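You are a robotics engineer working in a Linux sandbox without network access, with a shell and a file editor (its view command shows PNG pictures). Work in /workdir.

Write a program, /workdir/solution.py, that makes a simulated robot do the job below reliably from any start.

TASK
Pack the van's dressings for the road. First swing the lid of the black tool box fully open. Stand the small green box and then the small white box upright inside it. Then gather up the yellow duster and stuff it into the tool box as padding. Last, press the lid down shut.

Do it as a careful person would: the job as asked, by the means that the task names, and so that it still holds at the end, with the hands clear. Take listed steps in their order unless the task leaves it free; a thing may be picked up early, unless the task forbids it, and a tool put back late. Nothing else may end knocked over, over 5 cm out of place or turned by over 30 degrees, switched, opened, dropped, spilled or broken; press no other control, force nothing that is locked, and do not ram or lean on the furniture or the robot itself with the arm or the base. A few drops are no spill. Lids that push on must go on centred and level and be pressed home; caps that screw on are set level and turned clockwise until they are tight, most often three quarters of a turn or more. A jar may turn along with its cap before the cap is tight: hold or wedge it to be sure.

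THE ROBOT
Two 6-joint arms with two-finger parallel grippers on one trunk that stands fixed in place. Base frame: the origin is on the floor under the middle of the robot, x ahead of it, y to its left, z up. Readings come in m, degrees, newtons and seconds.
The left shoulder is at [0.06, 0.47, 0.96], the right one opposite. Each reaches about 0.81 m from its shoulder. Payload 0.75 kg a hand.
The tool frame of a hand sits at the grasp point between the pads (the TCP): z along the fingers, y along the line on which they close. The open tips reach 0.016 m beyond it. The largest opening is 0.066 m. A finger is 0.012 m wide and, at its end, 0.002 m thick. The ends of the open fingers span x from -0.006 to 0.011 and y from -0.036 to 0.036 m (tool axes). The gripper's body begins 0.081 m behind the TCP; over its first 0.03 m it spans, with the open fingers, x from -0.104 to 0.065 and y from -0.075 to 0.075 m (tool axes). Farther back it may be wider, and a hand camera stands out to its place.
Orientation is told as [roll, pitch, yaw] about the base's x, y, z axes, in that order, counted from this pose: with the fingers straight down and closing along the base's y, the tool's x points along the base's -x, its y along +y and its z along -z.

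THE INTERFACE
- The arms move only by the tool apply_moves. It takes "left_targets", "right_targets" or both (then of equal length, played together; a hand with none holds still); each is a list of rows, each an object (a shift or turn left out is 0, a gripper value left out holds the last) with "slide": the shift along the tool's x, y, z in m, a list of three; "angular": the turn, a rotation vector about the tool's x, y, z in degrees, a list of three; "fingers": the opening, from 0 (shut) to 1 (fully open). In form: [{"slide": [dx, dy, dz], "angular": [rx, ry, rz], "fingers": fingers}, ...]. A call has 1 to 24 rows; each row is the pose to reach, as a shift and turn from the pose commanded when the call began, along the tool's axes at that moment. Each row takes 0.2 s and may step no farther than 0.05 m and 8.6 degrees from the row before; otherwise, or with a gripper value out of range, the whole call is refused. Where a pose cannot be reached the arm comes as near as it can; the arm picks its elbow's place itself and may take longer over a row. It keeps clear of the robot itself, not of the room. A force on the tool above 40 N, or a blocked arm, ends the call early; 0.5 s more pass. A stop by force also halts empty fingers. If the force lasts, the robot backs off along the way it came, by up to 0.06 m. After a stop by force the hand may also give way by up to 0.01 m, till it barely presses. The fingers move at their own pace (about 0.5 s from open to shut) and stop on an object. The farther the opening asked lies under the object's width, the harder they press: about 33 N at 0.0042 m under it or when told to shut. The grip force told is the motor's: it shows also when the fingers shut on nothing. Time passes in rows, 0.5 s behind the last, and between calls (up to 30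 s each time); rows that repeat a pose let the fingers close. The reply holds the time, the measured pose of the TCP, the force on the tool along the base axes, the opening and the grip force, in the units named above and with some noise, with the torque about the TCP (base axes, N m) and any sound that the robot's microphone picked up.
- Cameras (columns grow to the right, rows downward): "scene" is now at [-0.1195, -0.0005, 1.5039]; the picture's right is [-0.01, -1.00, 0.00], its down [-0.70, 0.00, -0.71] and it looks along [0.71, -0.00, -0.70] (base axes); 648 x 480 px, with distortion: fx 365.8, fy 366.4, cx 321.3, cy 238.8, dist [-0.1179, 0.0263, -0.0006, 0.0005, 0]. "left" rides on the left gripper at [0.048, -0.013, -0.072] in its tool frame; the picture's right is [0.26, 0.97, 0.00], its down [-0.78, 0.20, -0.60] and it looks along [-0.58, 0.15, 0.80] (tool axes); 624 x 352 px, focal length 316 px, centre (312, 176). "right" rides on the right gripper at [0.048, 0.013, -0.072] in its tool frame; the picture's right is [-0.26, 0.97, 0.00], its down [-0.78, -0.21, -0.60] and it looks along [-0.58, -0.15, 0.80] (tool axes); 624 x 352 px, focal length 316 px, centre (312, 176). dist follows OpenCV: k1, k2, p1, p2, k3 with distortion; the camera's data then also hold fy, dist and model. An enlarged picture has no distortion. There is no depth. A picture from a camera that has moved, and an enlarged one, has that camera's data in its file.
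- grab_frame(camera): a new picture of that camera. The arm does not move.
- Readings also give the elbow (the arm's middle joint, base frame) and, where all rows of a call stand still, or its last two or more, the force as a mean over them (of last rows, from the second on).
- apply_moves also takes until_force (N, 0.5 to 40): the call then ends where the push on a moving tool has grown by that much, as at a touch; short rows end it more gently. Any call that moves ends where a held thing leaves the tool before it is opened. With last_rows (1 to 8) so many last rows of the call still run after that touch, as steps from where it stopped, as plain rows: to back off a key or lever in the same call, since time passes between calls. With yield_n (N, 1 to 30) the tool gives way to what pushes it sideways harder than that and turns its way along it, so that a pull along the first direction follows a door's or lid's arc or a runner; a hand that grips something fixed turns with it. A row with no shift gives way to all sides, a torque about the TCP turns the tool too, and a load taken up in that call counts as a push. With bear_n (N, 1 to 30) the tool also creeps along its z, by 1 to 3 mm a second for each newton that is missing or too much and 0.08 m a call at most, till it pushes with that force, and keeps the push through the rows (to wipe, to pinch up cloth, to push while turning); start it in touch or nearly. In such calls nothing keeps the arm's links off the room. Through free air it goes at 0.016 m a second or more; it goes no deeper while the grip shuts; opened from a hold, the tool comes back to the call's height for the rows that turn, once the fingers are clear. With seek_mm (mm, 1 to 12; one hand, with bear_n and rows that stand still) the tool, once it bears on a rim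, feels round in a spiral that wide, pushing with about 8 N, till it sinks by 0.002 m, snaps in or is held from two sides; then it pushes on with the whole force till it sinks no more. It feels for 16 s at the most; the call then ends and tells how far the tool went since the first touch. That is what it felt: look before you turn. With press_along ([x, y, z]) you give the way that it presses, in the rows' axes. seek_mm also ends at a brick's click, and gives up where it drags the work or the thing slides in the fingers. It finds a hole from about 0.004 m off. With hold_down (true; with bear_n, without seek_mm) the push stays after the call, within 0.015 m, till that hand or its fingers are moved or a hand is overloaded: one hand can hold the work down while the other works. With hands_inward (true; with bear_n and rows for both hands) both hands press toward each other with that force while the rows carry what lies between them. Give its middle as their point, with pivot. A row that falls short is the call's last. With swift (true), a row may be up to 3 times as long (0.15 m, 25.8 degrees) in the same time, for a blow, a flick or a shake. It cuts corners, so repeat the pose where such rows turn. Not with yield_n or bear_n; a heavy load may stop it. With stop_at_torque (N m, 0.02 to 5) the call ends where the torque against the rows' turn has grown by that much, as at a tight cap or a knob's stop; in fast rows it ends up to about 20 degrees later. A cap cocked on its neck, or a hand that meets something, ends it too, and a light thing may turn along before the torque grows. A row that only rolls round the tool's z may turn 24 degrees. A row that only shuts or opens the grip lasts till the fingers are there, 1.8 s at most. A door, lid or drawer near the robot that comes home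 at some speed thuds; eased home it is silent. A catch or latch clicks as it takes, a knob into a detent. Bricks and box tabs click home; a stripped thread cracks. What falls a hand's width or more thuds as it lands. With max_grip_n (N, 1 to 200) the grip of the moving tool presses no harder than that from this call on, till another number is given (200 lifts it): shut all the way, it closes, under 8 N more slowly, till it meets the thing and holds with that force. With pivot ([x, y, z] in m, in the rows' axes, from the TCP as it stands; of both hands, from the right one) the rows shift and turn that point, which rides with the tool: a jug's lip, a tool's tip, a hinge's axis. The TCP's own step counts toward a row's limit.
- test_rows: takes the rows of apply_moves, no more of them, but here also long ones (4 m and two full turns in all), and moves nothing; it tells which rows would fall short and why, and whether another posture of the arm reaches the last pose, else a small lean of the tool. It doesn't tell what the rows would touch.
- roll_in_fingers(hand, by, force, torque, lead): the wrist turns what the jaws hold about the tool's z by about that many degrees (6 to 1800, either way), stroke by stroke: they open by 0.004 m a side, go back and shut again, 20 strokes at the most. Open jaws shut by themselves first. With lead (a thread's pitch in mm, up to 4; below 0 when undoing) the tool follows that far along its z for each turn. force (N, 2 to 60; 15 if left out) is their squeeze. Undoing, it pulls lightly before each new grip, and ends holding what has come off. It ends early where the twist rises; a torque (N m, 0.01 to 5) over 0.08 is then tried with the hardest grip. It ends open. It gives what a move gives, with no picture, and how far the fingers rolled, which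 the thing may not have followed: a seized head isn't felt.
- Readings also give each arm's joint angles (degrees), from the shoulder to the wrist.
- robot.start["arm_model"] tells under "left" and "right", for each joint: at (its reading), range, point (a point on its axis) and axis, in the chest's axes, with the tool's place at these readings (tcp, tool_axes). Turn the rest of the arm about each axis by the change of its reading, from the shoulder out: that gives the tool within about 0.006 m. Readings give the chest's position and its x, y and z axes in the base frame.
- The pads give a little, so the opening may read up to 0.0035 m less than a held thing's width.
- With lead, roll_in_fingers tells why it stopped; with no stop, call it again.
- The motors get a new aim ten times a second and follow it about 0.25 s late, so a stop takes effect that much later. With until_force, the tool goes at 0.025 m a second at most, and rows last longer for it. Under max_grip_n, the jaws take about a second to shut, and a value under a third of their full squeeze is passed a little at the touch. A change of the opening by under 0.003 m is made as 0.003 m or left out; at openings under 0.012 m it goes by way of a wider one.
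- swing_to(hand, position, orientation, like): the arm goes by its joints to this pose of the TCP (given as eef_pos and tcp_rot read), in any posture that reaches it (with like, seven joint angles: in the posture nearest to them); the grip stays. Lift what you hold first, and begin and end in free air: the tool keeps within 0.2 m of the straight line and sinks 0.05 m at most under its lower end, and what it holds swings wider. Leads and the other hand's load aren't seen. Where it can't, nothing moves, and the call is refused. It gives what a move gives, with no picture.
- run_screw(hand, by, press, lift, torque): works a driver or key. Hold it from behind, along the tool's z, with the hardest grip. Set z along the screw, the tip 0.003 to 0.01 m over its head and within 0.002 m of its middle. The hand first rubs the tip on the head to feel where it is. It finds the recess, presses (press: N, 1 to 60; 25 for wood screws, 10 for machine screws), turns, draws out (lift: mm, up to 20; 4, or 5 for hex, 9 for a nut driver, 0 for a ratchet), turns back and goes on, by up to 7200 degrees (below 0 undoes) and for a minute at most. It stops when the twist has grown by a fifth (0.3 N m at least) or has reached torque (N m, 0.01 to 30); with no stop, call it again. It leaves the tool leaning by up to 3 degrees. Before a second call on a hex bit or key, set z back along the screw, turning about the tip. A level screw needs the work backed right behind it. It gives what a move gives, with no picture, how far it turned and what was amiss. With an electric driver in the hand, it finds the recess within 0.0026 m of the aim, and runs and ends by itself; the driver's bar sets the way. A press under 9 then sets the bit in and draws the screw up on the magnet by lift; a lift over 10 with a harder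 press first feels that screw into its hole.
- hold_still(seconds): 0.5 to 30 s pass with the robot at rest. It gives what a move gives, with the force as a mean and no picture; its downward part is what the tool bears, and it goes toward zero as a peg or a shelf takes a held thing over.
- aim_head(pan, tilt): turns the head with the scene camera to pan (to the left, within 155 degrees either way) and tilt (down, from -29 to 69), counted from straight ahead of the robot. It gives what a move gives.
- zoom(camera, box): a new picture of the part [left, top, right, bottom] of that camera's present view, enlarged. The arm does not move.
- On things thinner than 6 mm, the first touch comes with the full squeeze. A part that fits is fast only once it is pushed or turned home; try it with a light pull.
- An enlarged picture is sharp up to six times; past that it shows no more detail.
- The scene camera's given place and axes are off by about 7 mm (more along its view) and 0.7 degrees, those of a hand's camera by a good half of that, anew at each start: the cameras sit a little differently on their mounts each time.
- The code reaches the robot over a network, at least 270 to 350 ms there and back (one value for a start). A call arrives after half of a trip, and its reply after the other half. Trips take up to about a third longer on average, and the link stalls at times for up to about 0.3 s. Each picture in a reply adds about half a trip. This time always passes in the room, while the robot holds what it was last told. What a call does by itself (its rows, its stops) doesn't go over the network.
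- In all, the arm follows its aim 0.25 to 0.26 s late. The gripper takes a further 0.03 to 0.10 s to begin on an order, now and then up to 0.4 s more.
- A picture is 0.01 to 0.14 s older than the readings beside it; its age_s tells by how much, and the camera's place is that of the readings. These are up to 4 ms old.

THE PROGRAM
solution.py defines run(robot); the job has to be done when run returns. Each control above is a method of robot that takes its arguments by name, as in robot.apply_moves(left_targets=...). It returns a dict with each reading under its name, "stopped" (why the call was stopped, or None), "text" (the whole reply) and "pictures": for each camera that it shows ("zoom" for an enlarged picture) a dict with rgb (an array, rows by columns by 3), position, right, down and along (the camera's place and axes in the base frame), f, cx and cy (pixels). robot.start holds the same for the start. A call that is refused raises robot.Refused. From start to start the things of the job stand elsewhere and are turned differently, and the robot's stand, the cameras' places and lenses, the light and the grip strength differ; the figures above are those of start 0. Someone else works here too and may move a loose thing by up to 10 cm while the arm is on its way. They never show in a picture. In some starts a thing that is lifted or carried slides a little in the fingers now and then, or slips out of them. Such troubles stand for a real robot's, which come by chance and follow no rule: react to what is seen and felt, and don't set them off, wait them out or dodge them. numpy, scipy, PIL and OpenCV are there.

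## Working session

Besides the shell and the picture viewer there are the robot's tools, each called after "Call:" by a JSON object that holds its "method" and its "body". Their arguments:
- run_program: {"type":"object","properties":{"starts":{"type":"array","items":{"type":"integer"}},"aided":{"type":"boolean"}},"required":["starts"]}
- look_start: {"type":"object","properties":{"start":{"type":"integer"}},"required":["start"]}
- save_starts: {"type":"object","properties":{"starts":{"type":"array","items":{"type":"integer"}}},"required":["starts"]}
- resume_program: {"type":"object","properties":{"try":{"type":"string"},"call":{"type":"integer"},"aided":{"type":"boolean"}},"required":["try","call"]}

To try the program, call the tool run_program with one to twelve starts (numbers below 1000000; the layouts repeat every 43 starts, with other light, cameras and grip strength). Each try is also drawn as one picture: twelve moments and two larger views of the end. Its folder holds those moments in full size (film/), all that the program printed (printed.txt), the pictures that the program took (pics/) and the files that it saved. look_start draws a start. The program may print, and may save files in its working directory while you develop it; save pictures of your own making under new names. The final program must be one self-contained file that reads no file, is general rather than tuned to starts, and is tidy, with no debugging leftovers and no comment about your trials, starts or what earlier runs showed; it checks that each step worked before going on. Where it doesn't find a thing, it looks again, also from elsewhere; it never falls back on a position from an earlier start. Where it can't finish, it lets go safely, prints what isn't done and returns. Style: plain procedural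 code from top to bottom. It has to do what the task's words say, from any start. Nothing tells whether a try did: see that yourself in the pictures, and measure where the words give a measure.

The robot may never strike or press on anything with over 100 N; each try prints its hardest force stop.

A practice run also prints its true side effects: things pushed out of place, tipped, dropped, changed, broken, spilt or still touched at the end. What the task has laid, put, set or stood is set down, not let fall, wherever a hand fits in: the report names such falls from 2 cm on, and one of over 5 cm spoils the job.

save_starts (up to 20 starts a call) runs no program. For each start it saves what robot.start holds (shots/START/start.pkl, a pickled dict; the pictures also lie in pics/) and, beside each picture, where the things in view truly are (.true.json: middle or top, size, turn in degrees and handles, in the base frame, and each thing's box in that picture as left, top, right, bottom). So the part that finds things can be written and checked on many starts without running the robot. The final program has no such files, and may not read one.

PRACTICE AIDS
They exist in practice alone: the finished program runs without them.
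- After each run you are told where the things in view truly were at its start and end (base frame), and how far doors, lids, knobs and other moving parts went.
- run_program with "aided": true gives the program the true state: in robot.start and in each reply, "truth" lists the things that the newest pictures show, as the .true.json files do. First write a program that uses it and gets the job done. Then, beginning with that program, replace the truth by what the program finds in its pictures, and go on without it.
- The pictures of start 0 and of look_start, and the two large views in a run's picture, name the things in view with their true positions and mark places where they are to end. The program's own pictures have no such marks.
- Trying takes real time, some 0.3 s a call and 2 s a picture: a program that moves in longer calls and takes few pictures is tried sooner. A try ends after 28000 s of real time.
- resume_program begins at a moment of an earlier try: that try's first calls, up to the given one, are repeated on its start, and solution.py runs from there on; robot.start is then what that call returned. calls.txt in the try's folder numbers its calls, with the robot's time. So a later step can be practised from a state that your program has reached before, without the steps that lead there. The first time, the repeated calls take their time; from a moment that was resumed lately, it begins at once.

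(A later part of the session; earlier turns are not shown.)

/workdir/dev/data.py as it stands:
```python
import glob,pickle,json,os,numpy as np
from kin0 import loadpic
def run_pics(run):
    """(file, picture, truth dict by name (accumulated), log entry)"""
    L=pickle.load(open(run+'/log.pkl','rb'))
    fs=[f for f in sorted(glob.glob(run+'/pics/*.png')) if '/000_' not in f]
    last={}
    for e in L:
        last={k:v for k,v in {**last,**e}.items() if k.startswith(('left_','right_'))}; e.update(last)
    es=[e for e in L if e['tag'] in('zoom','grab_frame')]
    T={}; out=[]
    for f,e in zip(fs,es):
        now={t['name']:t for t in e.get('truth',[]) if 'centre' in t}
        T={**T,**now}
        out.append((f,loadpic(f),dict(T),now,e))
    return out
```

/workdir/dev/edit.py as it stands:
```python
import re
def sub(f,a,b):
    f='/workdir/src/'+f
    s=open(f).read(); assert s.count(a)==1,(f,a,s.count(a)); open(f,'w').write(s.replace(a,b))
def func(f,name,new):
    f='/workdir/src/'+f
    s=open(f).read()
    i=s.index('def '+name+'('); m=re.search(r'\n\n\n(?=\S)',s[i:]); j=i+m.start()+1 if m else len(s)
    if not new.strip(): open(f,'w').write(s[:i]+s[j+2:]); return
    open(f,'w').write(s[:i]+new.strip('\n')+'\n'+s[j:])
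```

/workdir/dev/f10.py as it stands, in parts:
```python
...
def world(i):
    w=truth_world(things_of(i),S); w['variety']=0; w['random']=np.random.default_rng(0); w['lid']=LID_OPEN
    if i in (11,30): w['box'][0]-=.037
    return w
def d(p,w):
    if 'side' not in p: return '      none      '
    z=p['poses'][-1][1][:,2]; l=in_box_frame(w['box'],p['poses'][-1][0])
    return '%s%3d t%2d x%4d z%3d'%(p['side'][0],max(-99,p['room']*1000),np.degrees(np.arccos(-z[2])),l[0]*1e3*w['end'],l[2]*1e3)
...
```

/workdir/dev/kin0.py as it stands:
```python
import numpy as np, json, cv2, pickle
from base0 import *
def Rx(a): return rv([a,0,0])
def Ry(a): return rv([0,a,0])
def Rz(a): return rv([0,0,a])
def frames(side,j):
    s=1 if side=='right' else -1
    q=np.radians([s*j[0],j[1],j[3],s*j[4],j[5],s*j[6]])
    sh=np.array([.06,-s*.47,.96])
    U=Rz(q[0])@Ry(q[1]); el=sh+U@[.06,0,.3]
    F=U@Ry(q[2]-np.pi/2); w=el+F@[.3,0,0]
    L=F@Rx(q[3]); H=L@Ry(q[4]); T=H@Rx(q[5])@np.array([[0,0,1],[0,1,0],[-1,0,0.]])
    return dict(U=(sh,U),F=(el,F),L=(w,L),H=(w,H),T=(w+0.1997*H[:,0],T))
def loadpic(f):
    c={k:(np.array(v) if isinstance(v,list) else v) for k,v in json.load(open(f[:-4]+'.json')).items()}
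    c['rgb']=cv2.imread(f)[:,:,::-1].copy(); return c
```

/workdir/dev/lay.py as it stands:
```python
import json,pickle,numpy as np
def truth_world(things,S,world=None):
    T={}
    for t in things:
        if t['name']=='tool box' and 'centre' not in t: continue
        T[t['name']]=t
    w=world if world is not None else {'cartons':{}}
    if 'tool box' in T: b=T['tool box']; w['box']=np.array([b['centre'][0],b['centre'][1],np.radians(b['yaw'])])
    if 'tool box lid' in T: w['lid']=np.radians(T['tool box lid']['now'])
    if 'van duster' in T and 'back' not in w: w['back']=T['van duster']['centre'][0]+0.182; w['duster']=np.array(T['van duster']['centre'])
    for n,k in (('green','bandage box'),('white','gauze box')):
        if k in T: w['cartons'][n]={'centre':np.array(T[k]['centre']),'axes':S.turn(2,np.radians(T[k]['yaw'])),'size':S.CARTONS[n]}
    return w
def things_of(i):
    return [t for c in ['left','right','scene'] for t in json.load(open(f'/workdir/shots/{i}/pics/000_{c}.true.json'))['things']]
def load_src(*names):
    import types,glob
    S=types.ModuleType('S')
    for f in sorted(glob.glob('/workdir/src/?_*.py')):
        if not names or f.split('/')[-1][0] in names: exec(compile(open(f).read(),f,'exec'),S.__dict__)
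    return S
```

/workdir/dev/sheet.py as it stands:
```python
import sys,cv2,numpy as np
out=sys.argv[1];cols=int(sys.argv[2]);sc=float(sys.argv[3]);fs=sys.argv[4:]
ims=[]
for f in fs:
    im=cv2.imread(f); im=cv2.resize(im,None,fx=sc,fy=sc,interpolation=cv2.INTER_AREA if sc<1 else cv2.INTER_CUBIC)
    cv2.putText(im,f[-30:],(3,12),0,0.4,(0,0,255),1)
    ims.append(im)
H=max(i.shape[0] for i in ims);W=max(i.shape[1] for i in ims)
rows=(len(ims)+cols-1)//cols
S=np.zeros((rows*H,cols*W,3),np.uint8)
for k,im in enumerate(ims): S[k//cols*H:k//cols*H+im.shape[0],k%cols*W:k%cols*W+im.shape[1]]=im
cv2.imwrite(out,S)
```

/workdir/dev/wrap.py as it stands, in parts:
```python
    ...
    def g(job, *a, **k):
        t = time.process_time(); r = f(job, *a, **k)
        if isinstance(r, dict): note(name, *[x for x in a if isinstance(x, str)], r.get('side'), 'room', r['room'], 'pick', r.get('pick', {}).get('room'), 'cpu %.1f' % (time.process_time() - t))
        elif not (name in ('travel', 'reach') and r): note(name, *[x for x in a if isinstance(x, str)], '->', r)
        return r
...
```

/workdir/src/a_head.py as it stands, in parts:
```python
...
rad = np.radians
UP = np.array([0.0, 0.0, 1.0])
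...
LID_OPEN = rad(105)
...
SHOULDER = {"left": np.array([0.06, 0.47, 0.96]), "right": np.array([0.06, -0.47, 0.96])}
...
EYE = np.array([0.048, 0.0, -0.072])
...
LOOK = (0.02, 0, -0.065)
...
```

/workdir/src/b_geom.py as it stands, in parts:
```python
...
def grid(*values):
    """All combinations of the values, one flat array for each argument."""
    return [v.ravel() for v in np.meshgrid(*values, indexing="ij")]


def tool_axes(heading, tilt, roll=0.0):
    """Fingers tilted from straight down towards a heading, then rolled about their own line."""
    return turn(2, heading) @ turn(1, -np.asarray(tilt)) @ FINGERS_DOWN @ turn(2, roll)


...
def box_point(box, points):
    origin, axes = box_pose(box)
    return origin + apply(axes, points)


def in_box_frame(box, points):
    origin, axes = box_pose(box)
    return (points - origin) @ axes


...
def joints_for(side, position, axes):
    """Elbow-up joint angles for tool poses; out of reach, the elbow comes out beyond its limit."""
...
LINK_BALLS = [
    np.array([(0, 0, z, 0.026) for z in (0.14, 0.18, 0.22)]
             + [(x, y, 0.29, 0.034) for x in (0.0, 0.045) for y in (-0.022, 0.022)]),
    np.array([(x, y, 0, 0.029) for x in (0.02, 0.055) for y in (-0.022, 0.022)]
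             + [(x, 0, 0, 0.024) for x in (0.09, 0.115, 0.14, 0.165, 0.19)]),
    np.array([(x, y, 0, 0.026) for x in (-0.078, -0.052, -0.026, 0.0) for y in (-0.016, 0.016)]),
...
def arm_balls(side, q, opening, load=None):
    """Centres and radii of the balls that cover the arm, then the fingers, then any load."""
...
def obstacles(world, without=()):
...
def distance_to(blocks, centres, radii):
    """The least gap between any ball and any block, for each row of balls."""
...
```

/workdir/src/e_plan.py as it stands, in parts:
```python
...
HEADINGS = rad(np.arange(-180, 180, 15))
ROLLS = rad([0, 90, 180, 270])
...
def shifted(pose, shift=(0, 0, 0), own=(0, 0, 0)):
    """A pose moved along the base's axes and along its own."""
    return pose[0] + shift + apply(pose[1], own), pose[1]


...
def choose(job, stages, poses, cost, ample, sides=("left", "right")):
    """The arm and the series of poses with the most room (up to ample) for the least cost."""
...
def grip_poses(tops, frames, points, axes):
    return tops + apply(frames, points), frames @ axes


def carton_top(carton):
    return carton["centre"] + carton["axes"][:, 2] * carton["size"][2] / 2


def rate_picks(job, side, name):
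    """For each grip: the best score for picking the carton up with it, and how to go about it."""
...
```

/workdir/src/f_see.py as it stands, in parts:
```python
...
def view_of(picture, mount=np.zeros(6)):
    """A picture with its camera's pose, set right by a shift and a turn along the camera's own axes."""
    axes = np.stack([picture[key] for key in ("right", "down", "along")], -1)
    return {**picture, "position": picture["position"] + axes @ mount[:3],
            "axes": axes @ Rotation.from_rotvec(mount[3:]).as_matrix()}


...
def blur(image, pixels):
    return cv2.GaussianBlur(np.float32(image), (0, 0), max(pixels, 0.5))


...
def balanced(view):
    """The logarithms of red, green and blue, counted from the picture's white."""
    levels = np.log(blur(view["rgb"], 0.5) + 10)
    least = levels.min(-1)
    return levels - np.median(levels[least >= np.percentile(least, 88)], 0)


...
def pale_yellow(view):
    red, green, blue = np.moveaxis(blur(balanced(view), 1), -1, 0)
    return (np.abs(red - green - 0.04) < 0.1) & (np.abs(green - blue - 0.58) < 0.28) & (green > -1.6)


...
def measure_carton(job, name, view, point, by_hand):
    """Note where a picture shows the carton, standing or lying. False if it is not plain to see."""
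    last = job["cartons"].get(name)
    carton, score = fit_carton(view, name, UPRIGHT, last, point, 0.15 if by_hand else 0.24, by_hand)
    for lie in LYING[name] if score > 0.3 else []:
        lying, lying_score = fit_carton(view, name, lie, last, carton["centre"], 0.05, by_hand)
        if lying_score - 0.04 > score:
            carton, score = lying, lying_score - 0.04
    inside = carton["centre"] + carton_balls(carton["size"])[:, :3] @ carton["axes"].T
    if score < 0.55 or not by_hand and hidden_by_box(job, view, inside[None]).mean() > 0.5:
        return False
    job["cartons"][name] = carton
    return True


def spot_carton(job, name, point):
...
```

```bash
cd /workdir/dev && (python3 f10.py /tmp/w1.pkl $(seq 0 21) > o1.txt 2>&1 &) ; python3 f10.py /tmp/w2.pkl $(seq 22 42) > o2.txt 2>&1; sleep 15; cat o1.txt o2.txt
```

```text
 0 e-1 |g r pk 28 pl 22      x 125 |w r pk 48 pl 21      x  20 || l  2 t59 x-100 z109 || r 23 t59 x -75 z140
 1 e 1 |g r pk 17 pl 22 deck x  84 |w r pk 43 pl 14      x -63 || l 20 t29 x   0 z 79 || r 19 t59 x -50 z140
 2 e-1 |g r pk 11 pl 14      x  62 |w r pk 48 pl 15      x 125 || l 25 t14 x -75 z 79 || r 23 t59 x   0 z140
 3 e 1 |g r pk 22 pl 22 deck x  83 |w r pk 20 pl 20      x -63 || l 20 t59 x   0 z109 || r 23 t59 x -25 z140
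 4 e-1 |g r pk 32 pl 20      x  83 |w r pk 48 pl 17      x   0 || l  2 t59 x-100 z109 || r 32 t59 x -50 z140
 5 e 1 |g r pk 20 pl 22 deck x 125 |w r pk 48 pl 18      x -63 || l 21 t29 x  50 z 79 || r 21 t45 x   0 z109
 6 e 1 |g r pk 15 pl 20 deck x 125 |w r pk 41 pl 22 deck x  21 || l 22 t29 x -74 z 79 || r 23 t59 x  24 z140
 7 e 1 |g r pk 19 pl 23      x 125 |w r pk 47 pl 20      x  63 || l 18 t14 x -75 z 50 || r 22 t29 x -75 z 79
 8 e-1 |g r pk 32 pl 31 deck x  63 |w r pk 32 pl  9      x 125 || l 20 t59 x -50 z109 || r 33 t59 x  25 z140
 9 e 1 |g r pk 32 pl 22 deck x 126 |w r pk 48 pl 20      x -63 || l 22 t29 x  50 z 79 || r 24 t45 x   0 z109
10 e-1 |g r pk 17 pl 20      x  63 |w r pk 48 pl 15      x 125 || l 16 t59 x -50 z109 || r 18 t59 x -50 z109
11 e 1 |g r pk 15 pl 22      x 104 |w r pk 40 pl 20      x  20 || l 25 t 0 x -74 z 50 || r 29 t45 x -49 z109
12 e 1 |g r pk 32 pl 20      x  63 |w r pk 48 pl 15      x 125 || l 21 t 0 x -75 z 50 || r 20 t59 x -50 z109
13 e-1 |g r pk 32 pl 22 deck x -21 |w r pk 60 pl 15      x 105 || l 21 t14 x -75 z 79 || r 29 t59 x  50 z140
14 e 1 |g r pk 32 pl 22 deck x 125 |w r pk 48 pl 20      x -63 || l 20 t29 x  50 z 79 || r 23 t45 x   0 z109
15 e 1 |g r pk 22 pl 28 deck x 125 |w r pk 47 pl 22 deck x  20 || l 30 t45 x -50 z109 || r 12 t45 x-100 z109
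16 e-1 |g r pk 22 pl 22 deck x 126 |w r pk 47 pl 22 deck x  41 || l 20 t29 x -75 z 79 || r 18 t29 x -75 z 79
17 e-1 |g r pk 25 pl 15      x 125 |w r pk 48 pl 17      x  41 || l 16 t14 x -75 z 50 || r 18 t59 x -24 z140
18 e 1 |g r pk 32 pl 20      x  83 |w r pk 40 pl 22 deck x  20 || l 20 t 0 x -75 z 50 || r 22 t59 x -75 z140
19 e 1 |g r pk 22 pl 22      x 125 |w r pk 38 pl 20      x  20 || l 21 t 0 x -75 z 50 || r 26 t45 x -50 z109
20 e 1 |g r pk 21 pl 22 deck x 125 |w r pk 47 pl 22 deck x  41 || l 27 t 0 x -75 z 50 || r 17 t59 x   0 z109
21 e 1 |g r pk 32 pl 22 deck x 125 |w r pk 48 pl 19      x -63 || l 20 t59 x  24 z109 || r 21 t45 x   0 z109
22 e 1 |g r pk 23 pl 22 deck x 126 |w r pk 47 pl 22 deck x  21 || l 20 t29 x -75 z 79 || r 22 t59 x  24 z140
23 e-1 |g r pk 20 pl 22 deck x 125 |w r pk 47 pl 22 deck x  41 || l 20 t29 x -75 z 79 || r 24 t59 x -50 z109
24 e-1 |g r pk 18 pl 19      x  41 |w r pk 25 pl 21      x 125 || l 22 t59 x -50 z109 || r 18 t59 x -50 z109
25 e 1 |g r pk 32 pl 31 deck x 125 |w r pk 23 pl 22 deck x  41 || l 20 t29 x -75 z 79 || r-21 t29 x -75 z 50
26 e-1 |g r pk 32 pl 22      x 104 |w r pk 48 pl 19      x  20 || l 13 t59 x   0 z109 || r 15 t45 x -75 z 79
27 e-1 |g r pk 32 pl 19      x  83 |w r pk 50 pl 12      x   0 || l 19 t45 x-100 z109 || r 25 t29 x  75 z109
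28 e 1 |g r pk 11 pl 20      x  63 |w r pk 39 pl 15      x 125 || l 21 t 0 x -75 z 50 || r 20 t59 x -50 z109
29 e 1 |g r pk 43 pl 15      x 125 |w r pk 48 pl 23      x  41 || l 21 t 0 x -75 z 50 || r 21 t45 x   0 z109
30 e 1 |g r pk 21 pl 20      x 125 |w r pk 48 pl 20      x  41 || l 25 t 0 x -75 z 50 || r 20 t29 x -50 z 79
31 e 1 |g r pk 13 pl 25 deck x 125 |w r pk 47 pl 22 deck x  20 || l 22 t45 x -75 z109 || r  7 t59 x-100 z140
32 e-1 |g r pk 19 pl 22 deck x 125 |w r pk 48 pl 20      x -42 || l 20 t 0 x  49 z 50 || r 22 t45 x  24 z109
33 e-1 |g r pk 32 pl 22 deck x 125 |w r pk 47 pl 22 deck x  20 || l 33 t59 x -75 z140 || r 17 t59 x -24 z140
34 e 1 |g r pk 21 pl 19      x -41 |w r pk 47 pl 22 deck x 125 || l 27 t45 x  50 z109 || r 20 t59 x   0 z109
35 e 1 |g r pk 19 pl 31 deck x  63 |w r pk 22 pl 22 deck x 125 || l 17 t59 x -50 z109 || r 24 t59 x  50 z140
36 e 1 |g r pk 24 pl 20 deck x 105 |w r pk 45 pl 10      x  41 || l 20 t29 x -50 z 79 || r 17 t59 x  24 z140
37 e-1 |g r pk 32 pl 22 deck x 125 |w r pk 48 pl 20      x -42 || l 20 t 0 x  50 z 50 || r 23 t45 x  24 z109
38 e-1 |g r pk 28 pl 22 deck x 125 |w r pk 47 pl 22 deck x  41 || l 28 t14 x -75 z 79 || r 20 t29 x -50 z 79
39 e-1 |g r pk 26 pl 19      x  83 |w r pk 50 pl 11      x -21 || l 21 t29 x-100 z109 || r 25 t29 x  75 z109
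40 e 1 |g r pk 19 pl 22 deck x 125 |w r pk 31 pl 22 deck x  41 || l 26 t59 x   0 z140 || r 22 t59 x -50 z109
41 e 1 |g r pk 27 pl 22 deck x 104 |w r pk 47 pl 22 deck x  21 || l 25 t45 x -74 z109 || r 17 t59 x   0 z140
42 e 1 |g r pk 24 pl 20      x  63 |w r pk 48 pl 15      x 125 || l 21 t 0 x -50 z 50 || r 20 t59 x -50 z109
```

```bash
cd /workdir/dev && cat > f12.py <<'EOF'
from f10 import *
for i in map(int,sys.argv[1:]):
    w=world(i); line='%2d'%i
    for lid in (rad(68),LID_OPEN):
        w['lid']=lid
        for n in w['cartons']:
            p=max((p for s in SHOULDER for p in rate_picks(w,s,n)),key=lambda p:p['score'])
            c=w['cartons'][n]; pose=grip_poses(carton_top(c),c['axes'],p['point'],p['axes']); eye=shifted(pose,own=EYE+LOOK)[0]-c['centre']
            line+=' | %s %s room%3d sc%3d el%3d op%d'%(n[0],p['side'][0],p['room']*1e3,p['score']*1e3,np.degrees(np.arcsin(eye[2]/np.linalg.norm(eye))),p['opening']*1e3)
    print(line,flush=True)
EOF
(python3 f12.py $(seq 0 21) > o1.txt 2>&1 &) ; python3 f12.py $(seq 22 42) > o2.txt 2>&1; sleep 3; cat o1.txt o2.txt; cd ..; python3 dev/sheet.py /tmp/s.jpg 3 0.7 runs/019_start49/pics/{008_zoom,028_right,034_right,048_right,054_right,122_right}.png
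```

```text
 0 | g r room 28 sc 20 el 66 op66 | w r room 47 sc 20 el 67 op66 | g r room 28 sc 20 el 66 op66 | w r room 47 sc 20 el 67 op66
 1 | g r room 17 sc  6 el 75 op66 | w r room 40 sc 20 el 67 op66 | g r room 17 sc  6 el 75 op66 | w r room 33 sc 20 el 67 op66
 2 | g r room 20 sc 12 el 59 op66 | w r room 47 sc 20 el 67 op66 | g r room 18 sc  2 el 51 op66 | w r room 47 sc 20 el 67 op66
 3 | g r room 19 sc 19 el 38 op66 | w r room 47 sc 20 el 67 op66 | g r room 22 sc 11 el 46 op66 | w r room 47 sc 20 el 67 op66
 4 | g r room 30 sc 20 el 66 op66 | w r room 25 sc 20 el 67 op66 | g r room 30 sc 20 el 66 op66 | w r room 25 sc 20 el 67 op66
 5 | g r room 21 sc 17 el 86 op66 | w r room 47 sc 20 el 67 op66 | g r room 21 sc 17 el 86 op66 | w r room 47 sc 20 el 67 op66
 6 | g r room 21 sc 13 el 73 op66 | w r room 47 sc 20 el 67 op66 | g r room 10 sc -2 el 56 op66 | w r room 41 sc 20 el 67 op66
 7 | g r room 19 sc 12 el 48 op66 | w r room 47 sc 20 el 67 op66 | g r room 19 sc 12 el 48 op66 | w r room 47 sc 20 el 67 op66
 8 | g r room 32 sc 20 el 66 op66 | w r room 35 sc 20 el 67 op66 | g r room 32 sc 20 el 66 op66 | w r room 35 sc 20 el 67 op66
 9 | g r room 32 sc 20 el 66 op66 | w r room 21 sc 19 el 80 op66 | g r room 32 sc 20 el 66 op66 | w r room 35 sc 20 el 67 op66
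10 | g r room 19 sc 15 el 67 op66 | w r room 44 sc 20 el 67 op66 | g r room 19 sc 15 el 67 op66 | w r room 44 sc 20 el 67 op66
11 | g r room 18 sc  5 el 34 op66 | w r room 47 sc 20 el 67 op66 | g r room 18 sc  5 el 34 op66 | w r room 47 sc 20 el 67 op66
12 | g r room 32 sc 20 el 66 op66 | w r room 47 sc 20 el 67 op66 | g r room 32 sc 20 el 66 op66 | w r room 47 sc 20 el 67 op66
13 | g r room 32 sc 20 el 66 op66 | w r room 47 sc 20 el 67 op66 | g r room 32 sc 20 el 66 op66 | w r room 47 sc 20 el 67 op66
14 | g r room 32 sc 20 el 66 op66 | w r room 47 sc 20 el 67 op66 | g r room 32 sc 20 el 66 op66 | w r room 47 sc 20 el 67 op66
15 | g r room 26 sc 19 el 79 op66 | w r room 47 sc 20 el 67 op66 | g r room 22 sc 19 el 79 op66 | w r room 47 sc 20 el 67 op66
16 | g r room 22 sc 19 el 79 op66 | w r room 47 sc 20 el 67 op66 | g r room 22 sc 19 el 79 op66 | w r room 47 sc 20 el 67 op66
22 | g r room 23 sc 20 el 66 op66 | w r room 36 sc 20 el 67 op66 | g r room 23 sc 20 el 66 op66 | w r room 36 sc 20 el 67 op66
23 | g r room 20 sc 11 el 37 op66 | w r room 47 sc 20 el 67 op66 | g r room 20 sc 11 el 37 op66 | w r room 47 sc 20 el 67 op66
24 | g r room 15 sc  6 el 66 op66 | w r room 46 sc 20 el 67 op66 | g r room 15 sc  6 el 66 op66 | w r room 46 sc 20 el 67 op66
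25 | g r room 32 sc 20 el 66 op66 | w r room 41 sc 20 el 67 op66 | g r room 32 sc 20 el 66 op66 | w r room 27 sc 19 el 53 op66
26 | g r room 25 sc 20 el 66 op66 | w r room 38 sc 20 el 67 op66 | g r room 25 sc 20 el 66 op66 | w r room 38 sc 20 el 67 op66
27 | g r room 32 sc 20 el 66 op66 | w r room 47 sc 20 el 67 op66 | g r room 32 sc 20 el 66 op66 | w r room 47 sc 20 el 67 op66
28 | g r room 11 sc  3 el 38 op66 | w r room 47 sc 20 el 67 op66 | g r room 11 sc  3 el 38 op66 | w r room 47 sc 20 el 67 op66
29 | g r room 26 sc 20 el 66 op66 | w r room 47 sc 20 el 67 op66 | g r room 26 sc 20 el 66 op66 | w r room 47 sc 20 el 67 op66
30 | g r room 21 sc 19 el 79 op66 | w r room 47 sc 20 el 67 op66 | g r room 21 sc 19 el 79 op66 | w r room 47 sc 20 el 67 op66
31 | g r room 13 sc  6 el 81 op66 | w r room 18 sc 11 el 49 op66 | g r room 13 sc  6 el 81 op66 | w r room 18 sc 11 el 49 op66
32 | g r room 24 sc 17 el 86 op66 | w r room 47 sc 20 el 67 op66 | g r room 24 sc 17 el 86 op66 | w r room 47 sc 20 el 67 op66
33 | g r room 32 sc 20 el 66 op66 | w r room 31 sc 20 el 67 op66 | g r room 32 sc 20 el 66 op66 | w r room 31 sc 20 el 67 op66
34 | g r room 20 sc 13 el 37 op66 | w r room 47 sc 20 el 67 op66 | g r room 20 sc 13 el 37 op66 | w r room 47 sc 20 el 67 op66
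35 | g r room 18 sc 12 el 35 op66 | w r room 25 sc 20 el 67 op66 | g r room 19 sc 12 el 67 op66 | w r room 22 sc 16 el 40 op66
36 | g r room 19 sc 15 el 35 op66 | w r room 15 sc  8 el 62 op66 | g r room 19 sc 15 el 35 op66 | w r room 14 sc  6 el 81 op56
37 | g r room 32 sc 20 el 66 op66 | w r room 47 sc 20 el 67 op66 | g r room 32 sc 20 el 66 op66 | w r room 47 sc 20 el 67 op66
38 | g r room 28 sc 20 el 66 op66 | w r room 47 sc 20 el 67 op66 | g r room 28 sc 20 el 66 op66 | w r room 47 sc 20 el 67 op66
39 | g r room 32 sc 20 el 66 op66 | w r room 47 sc 20 el 67 op66 | g r room 32 sc 20 el 66 op66 | w r room 47 sc 20 el 67 op66
40 | g r room 19 sc 19 el 52 op66 | w r room 26 sc 20 el 67 op66 | g r room 19 sc 19 el 52 op66 | w r room 31 sc 20 el 67 op66
41 | g r room 32 sc 20 el 66 op66 | w r room 31 sc 20 el 67 op66 | g r room 27 sc 17 el 85 op66 | w r room 31 sc 20 el 67 op66
42 | g r room 20 sc 19 el 52 op66 | w r room 47 sc 20 el 67 op66 | g r room 20 sc 19 el 52 op66 | w r room 47 sc 20 el 67 op66
```

View /tmp/s.jpg

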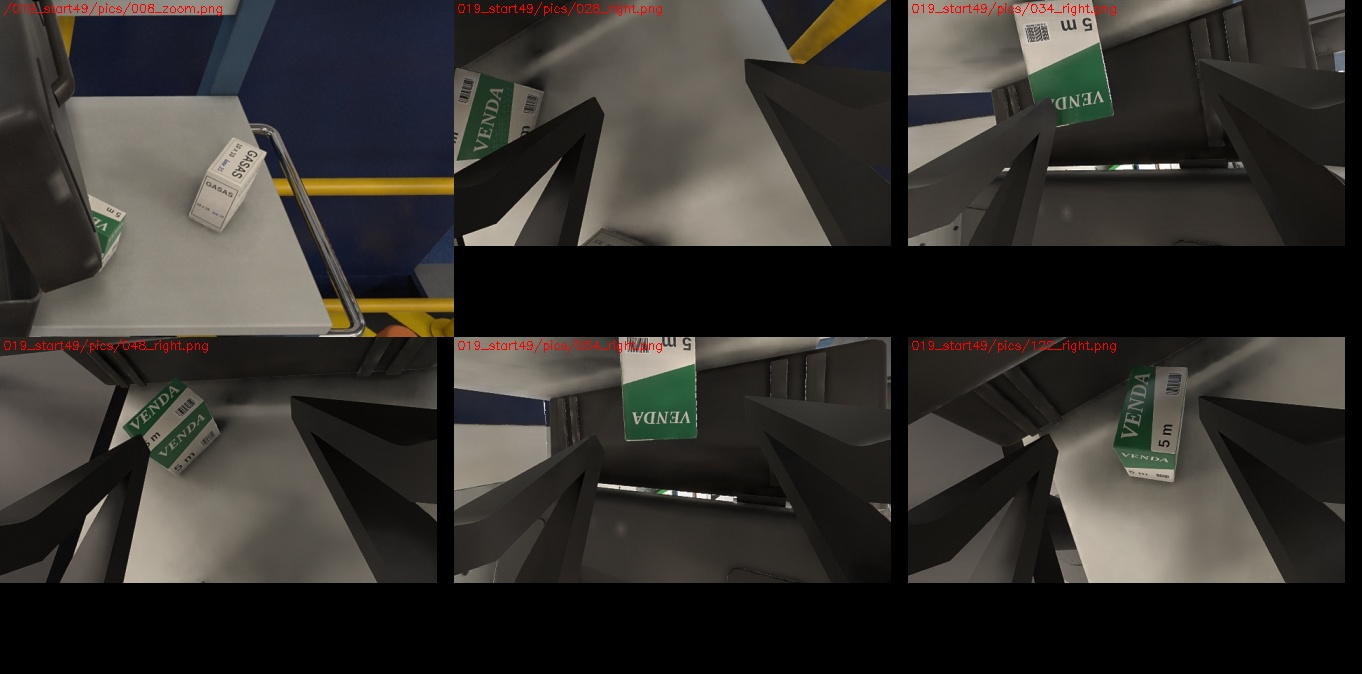

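```bash
cd /workdir/dev && cat > f13.py <<'EOF'
from f10 import *
import pickle
W={**pickle.load(open('/tmp/w1.pkl','rb')),**pickle.load(open('/tmp/w2.pkl','rb'))}
def drop2(job, side):
    x, y, low, heading, more, last, roll = grid(np.linspace(-0.125, 0.125, 11), [-0.03,0,0.03],[0.05, 0.08, 0.11, 0.14], HEADINGS,
                                             rad([0, 20, 40, 60]), rad([0, 15, 30, 45, 60,75]), ROLLS)
    foot = box_point(job["box"], np.stack([x, y, 0 * x], -1))
    poses = [(foot + (low + t * (0.35 - low))[:, None] * UP, tool_axes(heading, last + t * t * more, roll))
             for t in (1, 0.75, 0.5, 0.25, 0)]
    stages = [(pose, obstacles(job), 0.0) for pose in poses[:3]] + [(pose, obstacles(job), 0.03) for pose in poses[3:]]
    crowding = sum(np.maximum(0.11 - np.linalg.norm((foot - c["centre"])[:, :2], axis=-1), 0)
                   for c in job["cartons"].values())
    cost = 0.15 * crowding + 0.3 * np.maximum(np.abs(x) - 0.075, 0) + 0.15 * low + 0.002 * more+.15*abs(y)
    return choose(job, stages, poses, cost, 0.02, [side])
for i in map(int,sys.argv[1:]):
    w=W[i]; print(i,w['box'].round(3),np.degrees(w['box'][2]).round(),w['back'],w['duster'])
    for f in (plan_duster_drop,drop2):
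        p=f(w,'left'); print(d(p,w),in_box_frame(w['box'],p['poses'][-1][0]).round(3))
        for pose in p['poses']:
            q=joints_for('left',*pose); c,r=arm_balls('left',q,0.0)
            ds=[distance_to([b],c[None],r)[0] for b in obstacles(w)]; k=np.argmin(ds)
            j=np.argmin([distance_to([obstacles(w)[k]],c[n][None,None],r[n:n+1])[0] for n in range(len(r))])
            print('   ',np.degrees(q).round(),'block',k,'%.3f'%ds[k],'ball',j,c[j].round(3))
print([len(b) for b in LINK_BALLS])
EOF
python3 f13.py 0 4 26; cd ..; python3 dev/sheet.py /tmp/s.jpg 2 1 shots/0/pics/000_scene.png shots/4/pics/000_scene.png
```

```text
0 [0.443 0.008 0.873] 50.0 0.655 [0.473 0.35  0.881]
l  2 t59 x-100 z109 [ 0.1  -0.    0.11]
    [-21.  40.  42. -99.  82. -97.] block 10 0.015 ball 14 [0.434 0.324 1.176]
    [-21.  40.  42. -82.  85. -99.] block 10 0.016 ball 14 [0.434 0.325 1.176]
    [-22.  40.  46. -69.  85. -97.] block 10 0.009 ball 14 [0.432 0.317 1.167]
    [-23.  40.  52. -62.  82. -92.] block 10 0.003 ball 14 [0.429 0.31  1.147]
    [-24.  41.  59. -61.  77. -85.] block 10 0.002 ball 14 [0.431 0.306 1.115]
l 12 t59 x-124 z140 [0.125 0.    0.14 ]
    [ -21.   42.   50. -120.   86.  -85.] block 10 0.019 ball 14 [0.443 0.32  1.135]
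    [-19.  42.  45. -94.  86. -94.] block 1 0.019 ball 35 [0.609 0.176 1.181]
    [-19.  42.  41. -75.  88. -98.] block 1 0.019 ball 28 [0.609 0.175 1.14 ]
    [-21.  42.  44. -63.  86. -96.] block 1 0.020 ball 28 [0.608 0.171 1.105]
    [-21.  42.  52. -60.  82. -90.] block 10 0.013 ball 34 [0.483 0.202 1.058]
4 [0.439 0.048 0.96 ] 55.0 0.655 [0.473 0.4   0.881]
l  2 t59 x-100 z109 [0.1  0.   0.11]
    [ -17.   32.   55. -100.   88.  -92.] block 10 0.017 ball 13 [0.395 0.367 1.188]
    [-17.  32.  55. -82.  88. -93.] block 10 0.018 ball 13 [0.395 0.368 1.189]
    [-18.  32.  59. -70.  87. -90.] block 10 0.011 ball 13 [0.393 0.361 1.18 ]
    [-19.  33.  64. -63.  83. -86.] block 10 0.006 ball 13 [0.392 0.354 1.162]
    [-20.  35.  70. -62.  78. -79.] block 7 0.002 ball 31 [0.52  0.217 1.018]
l 17 t59 x-125 z140 [ 0.125 -0.     0.14 ]
    [ -14.   34.   52. -100.   90.  -94.] block 1 0.032 ball 35 [0.596 0.223 1.223]
    [-14.  35.  50. -83.  91. -96.] block 1 0.032 ball 28 [0.596 0.223 1.18 ]
    [-15.  34.  52. -70.  91. -94.] block 10 0.028 ball 13 [0.405 0.374 1.183]
    [-17.  34.  58. -63.  88. -89.] block 10 0.021 ball 13 [0.403 0.367 1.17 ]
    [-17.  35.  64. -61.  83. -83.] block 10 0.017 ball 34 [0.471 0.248 1.058]
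26 [0.438 0.021 0.   ] 0.0 0.655 [0.473 0.3   0.881]
l 13 t59 x   0 z109 [0.   0.   0.11]
    [-68.  27.  50.  75.  71. -73.] block 10 0.041 ball 13 [0.183 0.166 1.229]
    [-67.  27.  57.  68.  71. -76.] block 10 0.033 ball 13 [0.187 0.168 1.216]
    [-66.  27.  64.  63.  68. -80.] block 10 0.026 ball 13 [0.193 0.168 1.197]
    [-66.  29.  71.  62.  64. -87.] block 10 0.019 ball 14 [0.208 0.142 1.168]
    [-65.  32.  77.  65.  60. -95.] block 10 0.013 ball 14 [0.212 0.138 1.132]
l 21 t75 x   0 z140 [0.   0.   0.14]
    [-68.  39.  53. 115.  84.  -5.] block 10 0.021 ball 10 [0.191 0.209 1.153]
    [-70.  39.  53.  98.  85.  -2.] block 10 0.030 ball 10 [0.182 0.207 1.156]
    [-70.  39.  54.  85.  84.  -2.] block 10 0.031 ball 10 [0.181 0.207 1.154]
    [-69.  39.  58.  78.  83.  -6.] block 10 0.028 ball 10 [0.184 0.205 1.147]
    [-69.  41.  63.  77.  81. -12.] block 8 0.021 ball 46 [ 0.348 -0.098  1.052]
[7, 9, 8, 4, 19]
```

View /tmp/s.jpg

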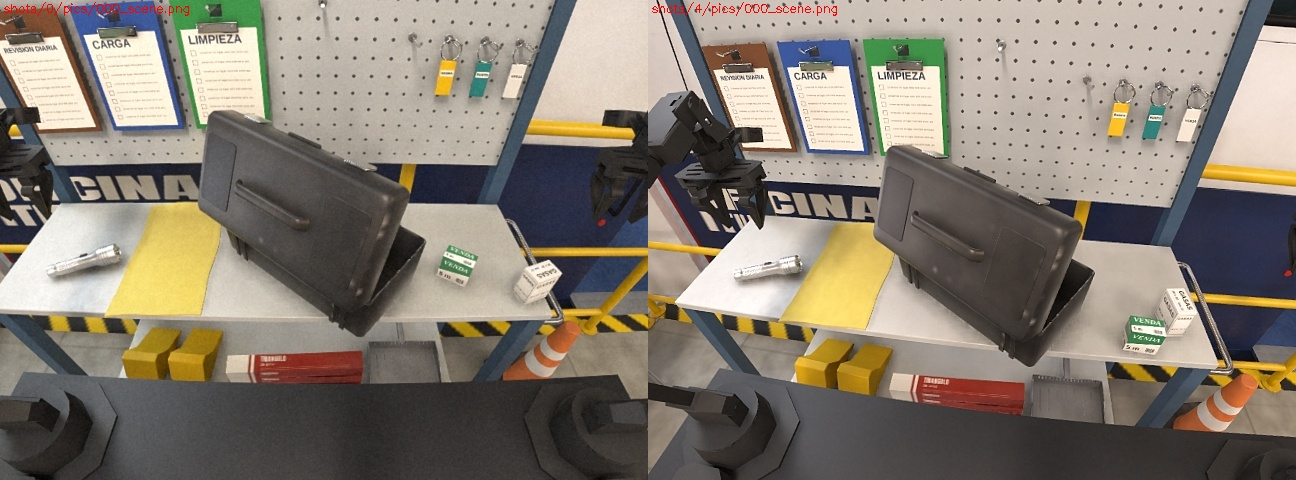

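```bash
cd /workdir; for r in 49 44 73; do ls runs/019_start$r/pics/*.png | tail -14 | xargs -n1 basename | tr '\n' ' '; echo; done; cat dev/cloth.py
```

```text
165_left.png 172_right.png 191_zoom.png 194_left.png 211_left.png 213_zoom.png 214_scene.png 228_zoom.png 234_left.png 238_left.png 240_zoom.png 241_scene.png 242_zoom.png 248_zoom.png 
094_left.png 101_right.png 122_zoom.png 128_left.png 151_left.png 154_zoom.png 155_scene.png 169_zoom.png 178_right.png 184_left.png 186_zoom.png 187_scene.png 188_zoom.png 196_zoom.png 
124_zoom.png 132_left.png 138_right.png 141_zoom.png 142_scene.png 143_zoom.png 151_zoom.png 153_zoom.png 166_zoom.png 174_zoom.png 176_zoom.png 191_zoom.png 196_zoom.png 197_zoom.png 
import pickle,sys,numpy as np
from lay import *
S=load_src('a','b')
for r in sys.argv[1:]:
    L=pickle.load(open(r+'/log.pkl','rb')); last=None; box=None; out=[]
    for i,d in enumerate(L):
        for t in d.get('truth',[]):
            if t['name']=='tool box' and 'centre' in t: box=np.array([*t['centre'][:2],np.radians(t['yaw'])])
        for t in d.get('truth',[]):
            if t['name']=='van duster':
                c=np.array(t['corners']) if 'corners' in t else None
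                if c is None: print(t); break
                if last is None or abs(c-last).max()>.03: out.append((i+1,d.get('t'),(S.in_box_frame(box,c)*1000).round().astype(int).tolist() if box is not None else None)); last=c
    print(r)
    for o in out[-3:]: print('  ',*o)
```

```bash
cd /workdir; python3 dev/sheet.py /tmp/s.jpg 4 0.6 runs/019_start49/pics/{228_zoom,234_left,238_left,240_zoom}.png runs/019_start44/pics/{169_zoom,178_right,184_left,186_zoom}.png runs/019_start73/pics/{124_zoom,132_left,138_right,141_zoom}.png; cd dev; python3 cloth.py ../runs/019_start{49,44,73}
```

```text
../runs/019_start49
   187 476.3 [[-112, 88, 270], [-136, -21, 255], [-32, -34, 227], [-18, 32, 228]]
   188 477.6 [[-121, 82, 221], [-144, -28, 214], [-33, -38, 187], [-23, 28, 185]]
   194 488.8 [[-77, 94, 14], [-135, -20, 7], [5, -53, 25], [38, -14, 8]]
../runs/019_start44
   134 345.0 [[-150, 42, 248], [-121, -45, 146], [-54, -18, 140], [-59, 72, 210]]
   138 354.4 [[-95, 92, 10], [-154, -70, 18], [-70, -74, 7], [-47, 85, 7]]
   139 355.9 [[-144, 94, 45], [-163, -71, 10], [-45, -51, 5], [-46, 88, 5]]
../runs/019_start73
   121 342.7 [[15, 21, 8], [-72, 93, 19], [-160, -18, 6], [-58, -93, 9]]
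   141 403.0 [[15, 22, 7], [-72, 94, 18], [-160, -18, 6], [-58, -92, 9]]
   159 462.6 [[15, 22, 7], [-70, 94, 18], [-160, -16, 6], [-59, -92, 9]]
```

View /tmp/s.jpg

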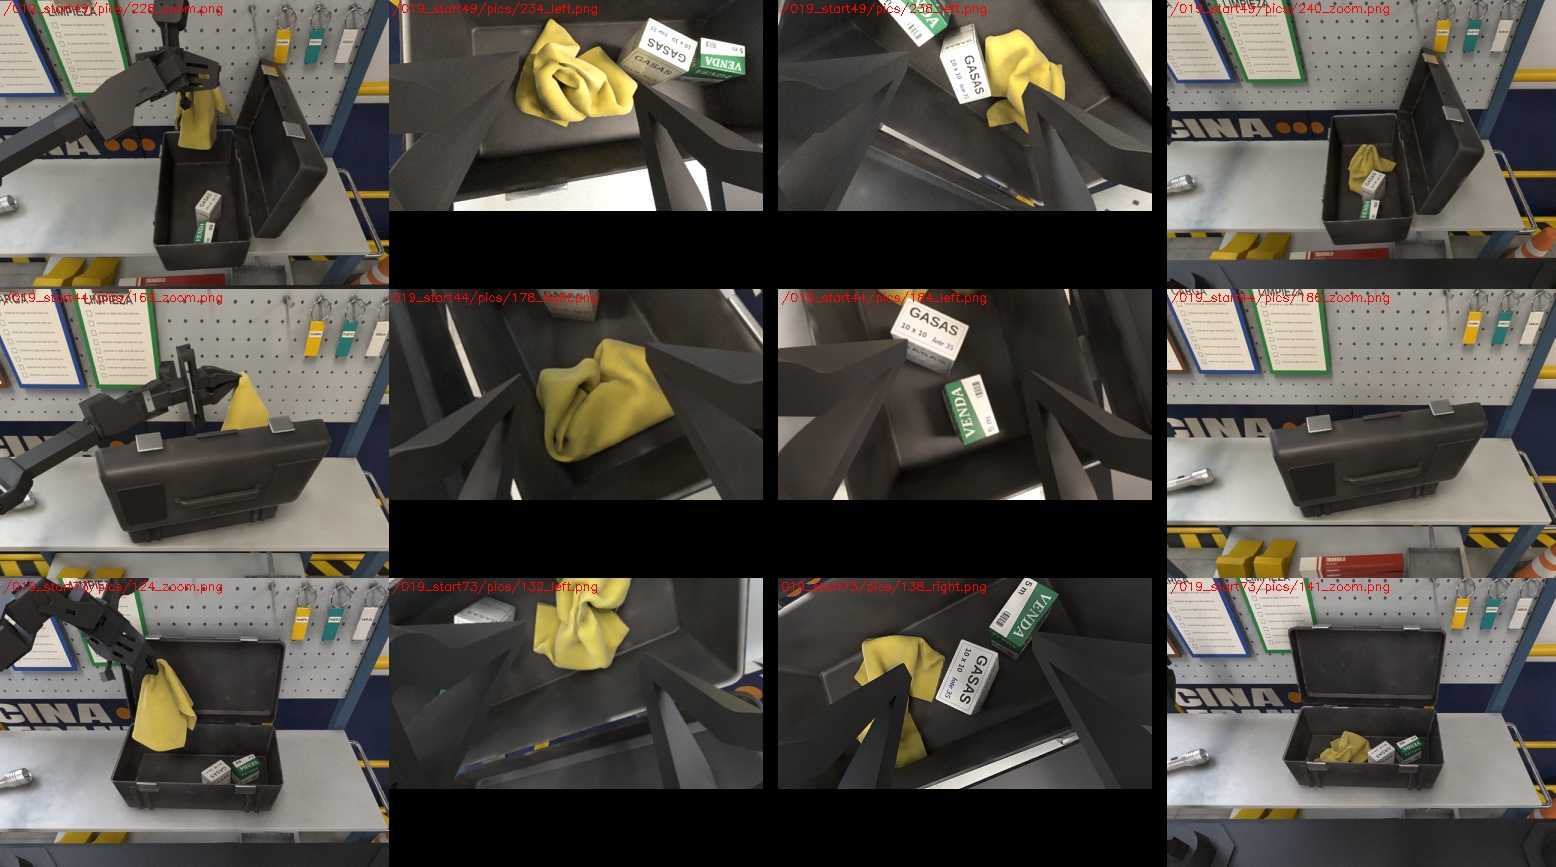

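```bash
cd /workdir/dev && cat > q2.py <<'EOF'
from lay import *
from data import *
import cv2,sys
S=load_src()
fs=['49/pics/234_left','49/pics/238_left','49/pics/240_zoom','44/pics/178_right','44/pics/184_left','73/pics/132_left','73/pics/138_right','73/pics/141_zoom']
ims=[]
for f in fs:
    v=S.view_of(loadpic('../runs/019_start'+f+'.png')); l=S.blur(S.balanced(v),1); r,g,b=np.moveaxis(l,-1,0)
    m=(g-b>.3)&(g>-2)&(r-g>-.15)
    print(f,m.sum(),'r-g',np.percentile((r-g)[m],[5,50,95]).round(2),'g-b',np.percentile((g-b)[m],[5,50,95]).round(2),'g',np.percentile(g[m],[5,50,95]).round(2))
    im=v['rgb'].copy(); im[S.pale_yellow(v)]=(255,0,0); ims.append(cv2.resize(im,(400,260)))
cv2.imwrite('/tmp/s.png',np.vstack([np.hstack(ims[:4]),np.hstack(ims[4:])])[:,:,::-1])
EOF
python3 q2.py
```

```text
49/pics/234_left 23029 r-g [0.02 0.11 0.15] g-b [0.36 0.63 0.82] g [-1.23 -0.31 -0.02]
49/pics/238_left 14222 r-g [0.   0.11 0.14] g-b [0.34 0.61 0.74] g [-1.08 -0.23  0.04]
49/pics/240_zoom 15816 r-g [0.09 0.18 0.54] g-b [0.37 0.88 1.59] g [-1.15 -0.55 -0.24]
44/pics/178_right 22910 r-g [0.03 0.06 0.08] g-b [0.32 0.41 0.46] g [-0.33  0.16  0.41]
44/pics/184_left 1924 r-g [0.07 0.11 0.14] g-b [0.35 0.64 0.71] g [-1.33 -0.25 -0.01]
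73/pics/132_left 3221 r-g [0.06 0.07 0.39] g-b [0.3  0.31 0.5 ] g [-0.51  0.01  0.1 ]
73/pics/138_right 12868 r-g [0.05 0.07 0.1 ] g-b [0.35 0.57 0.63] g [-0.9  -0.18  0.04]
73/pics/141_zoom 9184 r-g [0.1  0.18 0.48] g-b [0.37 0.68 1.55] g [-1.15 -0.51 -0.21]
```

View /tmp/s.png

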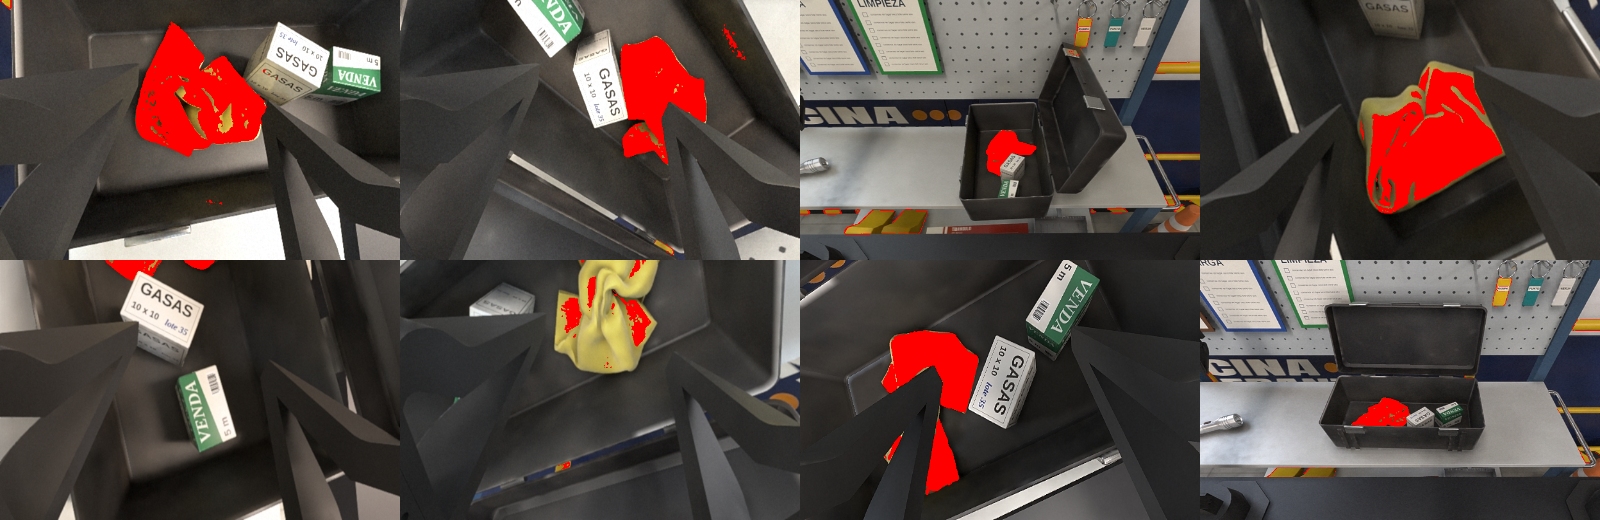

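```bash
cd /workdir/dev && cat > /tmp/e2.py <<'EOF'
from edit import *
sub('f_see.py','''    least = levels.min(-1)
    return levels - np.median(levels[least >= np.percentile(least, 88)], 0)''','''    whiteness = levels.min(-1) - np.ptp(levels, axis=-1)
    return levels - np.median(levels[whiteness >= np.percentile(whiteness, 88)], 0)''')
sub('f_see.py','''    return (np.abs(red - green - 0.04) < 0.1) & (np.abs(green - blue - 0.58) < 0.28) & (green > -1.6)''',
'''    return (np.abs(red - green - 0.05) < 0.11) & (np.abs(green - blue - 0.6) < 0.3) & (green > -1.5)''')
sub('f_see.py','''        return False
    job["cartons"][name] = carton
''','''        return False
    if by_hand and last is not None and (miss := np.linalg.norm(last["centre"] - carton["centre"])) < 0.025:
        carton["centre"] += (last["centre"] - carton["centre"]) * 0.006 / max(miss, 0.012)
    job["cartons"][name] = carton
''')
sub('f_see.py','''    """Note where a picture shows the carton, standing or lying. False if it is not plain to see."""''',
'''    """Note where a picture shows the carton, standing or lying. False if it is not plain to see.
    A hand's camera is aimed less truly than the head's, so its answer is blended with the last one."""''')
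EOF
PYTHONPATH=. python3 /tmp/e2.py; python3 q2.py; python3 q1.py hand > o1.txt; grep -v start49 o1.txt; grep -l find_duster *.py
```

```text
49/pics/234_left 23180 r-g [0.02 0.12 0.16] g-b [0.36 0.64 0.82] g [-1.25 -0.3  -0.01]
49/pics/238_left 14491 r-g [0.01 0.11 0.14] g-b [0.33 0.62 0.75] g [-1.39 -0.22  0.05]
49/pics/240_zoom 15839 r-g [0.1  0.19 0.55] g-b [0.36 0.87 1.59] g [-1.15 -0.54 -0.24]
44/pics/178_right 30874 r-g [0.05 0.09 0.12] g-b [0.4  0.7  0.77] g [-0.15  0.48  0.75]
44/pics/184_left 1924 r-g [0.07 0.11 0.14] g-b [0.35 0.64 0.71] g [-1.33 -0.25 -0.01]
73/pics/132_left 20498 r-g [0.05 0.08 0.11] g-b [0.42 0.65 0.76] g [-0.01  0.53  0.72]
73/pics/138_right 13751 r-g [0.08 0.11 0.13] g-b [0.37 0.64 0.71] g [-0.98 -0.12  0.12]
73/pics/141_zoom 9183 r-g [0.1  0.18 0.48] g-b [0.37 0.68 1.55] g [-1.15 -0.51 -0.21]
014_start44 029_right green el63 prior [  2   7   0] -18 -> [  3   2   0]  -4 0.88 0.70 1.4s
014_start44 035_right green el79 prior [  4   0  -1]   0 -> [  0  -1  -2]   0 0.94 0.62 1.4s
014_start44 091_left green el52 prior [ -2   0   0]   1 -> [ -4   2   0]   1 0.91 0.67 1.4s
014_start44 133_left green el66 prior [  2   2   0]   1 -> [  0   4   0]  -2 0.96 0.64 1.4s
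014_start44 141_right white el67 prior [  3  -2   0]  -2 -> [  4   1  -1]   0 0.86 0.55 0.69 1.9s
014_start44 169_left white el39 prior [  1   2   0]   0 -> [  1  -1  -1]  -1 0.81 0.65 0.69 2.0s
014_start44 180_left white el39 prior [  1   2   0]  -1 -> [  1  -1  -1]  -1 0.82 0.66 0.69 1.9s
014_start44 265_left white el67 prior [-16  -5   0]  -1 -> [ -1  -3  -3]  -4 0.90 0.78 0.76 1.9s
014_start66 029_right green el24 prior [  0   4   0]  -1 -> [  7 -10  -4]   1 0.83 0.73 0.9s
014_start66 107_left green el62 prior [  5  -7   0]   2 -> [  4  -3   4]   1 0.96 0.76 0.9s
014_start66 113_right white el68 prior [ -4   2   0]   2 -> [ -4   2  -1]   0 0.91 0.61 0.75 1.2s
014_start66 142_left white el65 prior [ -4  -1   0]   0 -> [ -1   3   5]   0 0.93 0.67 0.78 1.2s
014_start66 184_left white el67 prior [ -6   7   0]   0 -> [ -5   3   2]   0 0.90 0.73 0.72 1.2s
014_start73 051_right green el77 prior [ -1   2   0]   0 -> [  1   0   0]   1 0.94 0.58 1.4s
019_start43 029_right green el66 prior [ -2   0   0]   0 -> [ -2   0  -3]   0 0.87 0.59 1.4s
019_start43 054_right green el65 prior [  2   0   0]   0 -> [  2   0  -2]   2 0.59 0.34 1.4s
019_start43 062_right white el39 prior [  1   0   0]   0 -> [  0  -5   2]   6 0.73 0.62 0.58 1.9s
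019_start43 083_right white el59 prior [ -8  20   6] -80 -> [ -2  10   1] -82 0.66 0.39 0.52 2.0s
019_start44 030_right green el63 prior [  2   7   0] -18 -> [  3   4   0]  -9 0.89 0.69 1.4s
019_start44 036_right green el80 prior [  4  -5  -2]   0 -> [  0  -3  -3]   3 0.92 0.59 1.4s
019_start44 069_left green el71 prior [  1   0   0]   0 -> [  2  -4   1]  -2 0.89 0.55 1.4s
019_start44 094_left green el66 prior [  0   0   0]  -2 -> [ -2   0   1]  -1 0.75 0.54 1.4s
019_start44 101_right white el67 prior [  1  -3   0]   1 -> [  3   0  -2]   0 0.87 0.56 0.72 1.9s
019_start44 128_left white el39 prior [  1   2   0]   0 -> [  0   0  -1]  -1 0.80 0.62 0.67 1.4s
019_start44 151_left white el66 prior [ -8 -10   0]  -6 -> [ -2  -3   2]  -2 0.86 0.73 0.71 1.2s
019_start73 048_right green el78 prior [ -1   2   0]   0 -> [  1   0   0]   1 0.94 0.56 1.4s
019_start73 071_right green el67 prior [ -3  -3   0]   0 -> [ -2  -2   0]   0 0.98 0.64 1.4s
019_start73 076_right white el40 prior [  0   1   0]   0 -> [ -3   0   0]   0 0.77 0.69 0.65 2.0s
019_start73 081_right white el40 prior [  0   1   0]   0 -> [ -3   0   0]   0 0.78 0.70 0.66 2.0s
019_start73 089_right white el40 prior [  0   1   0]   0 -> [  7   1   4]   1 0.79 0.58 0.68 1.9s
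019_start73 111_left white el62 prior [  6   1   0]   2 -> [  6   0  -3]  -2 0.87 0.62 0.71 1.9s
aided.py
p10.py
wrap.py
```

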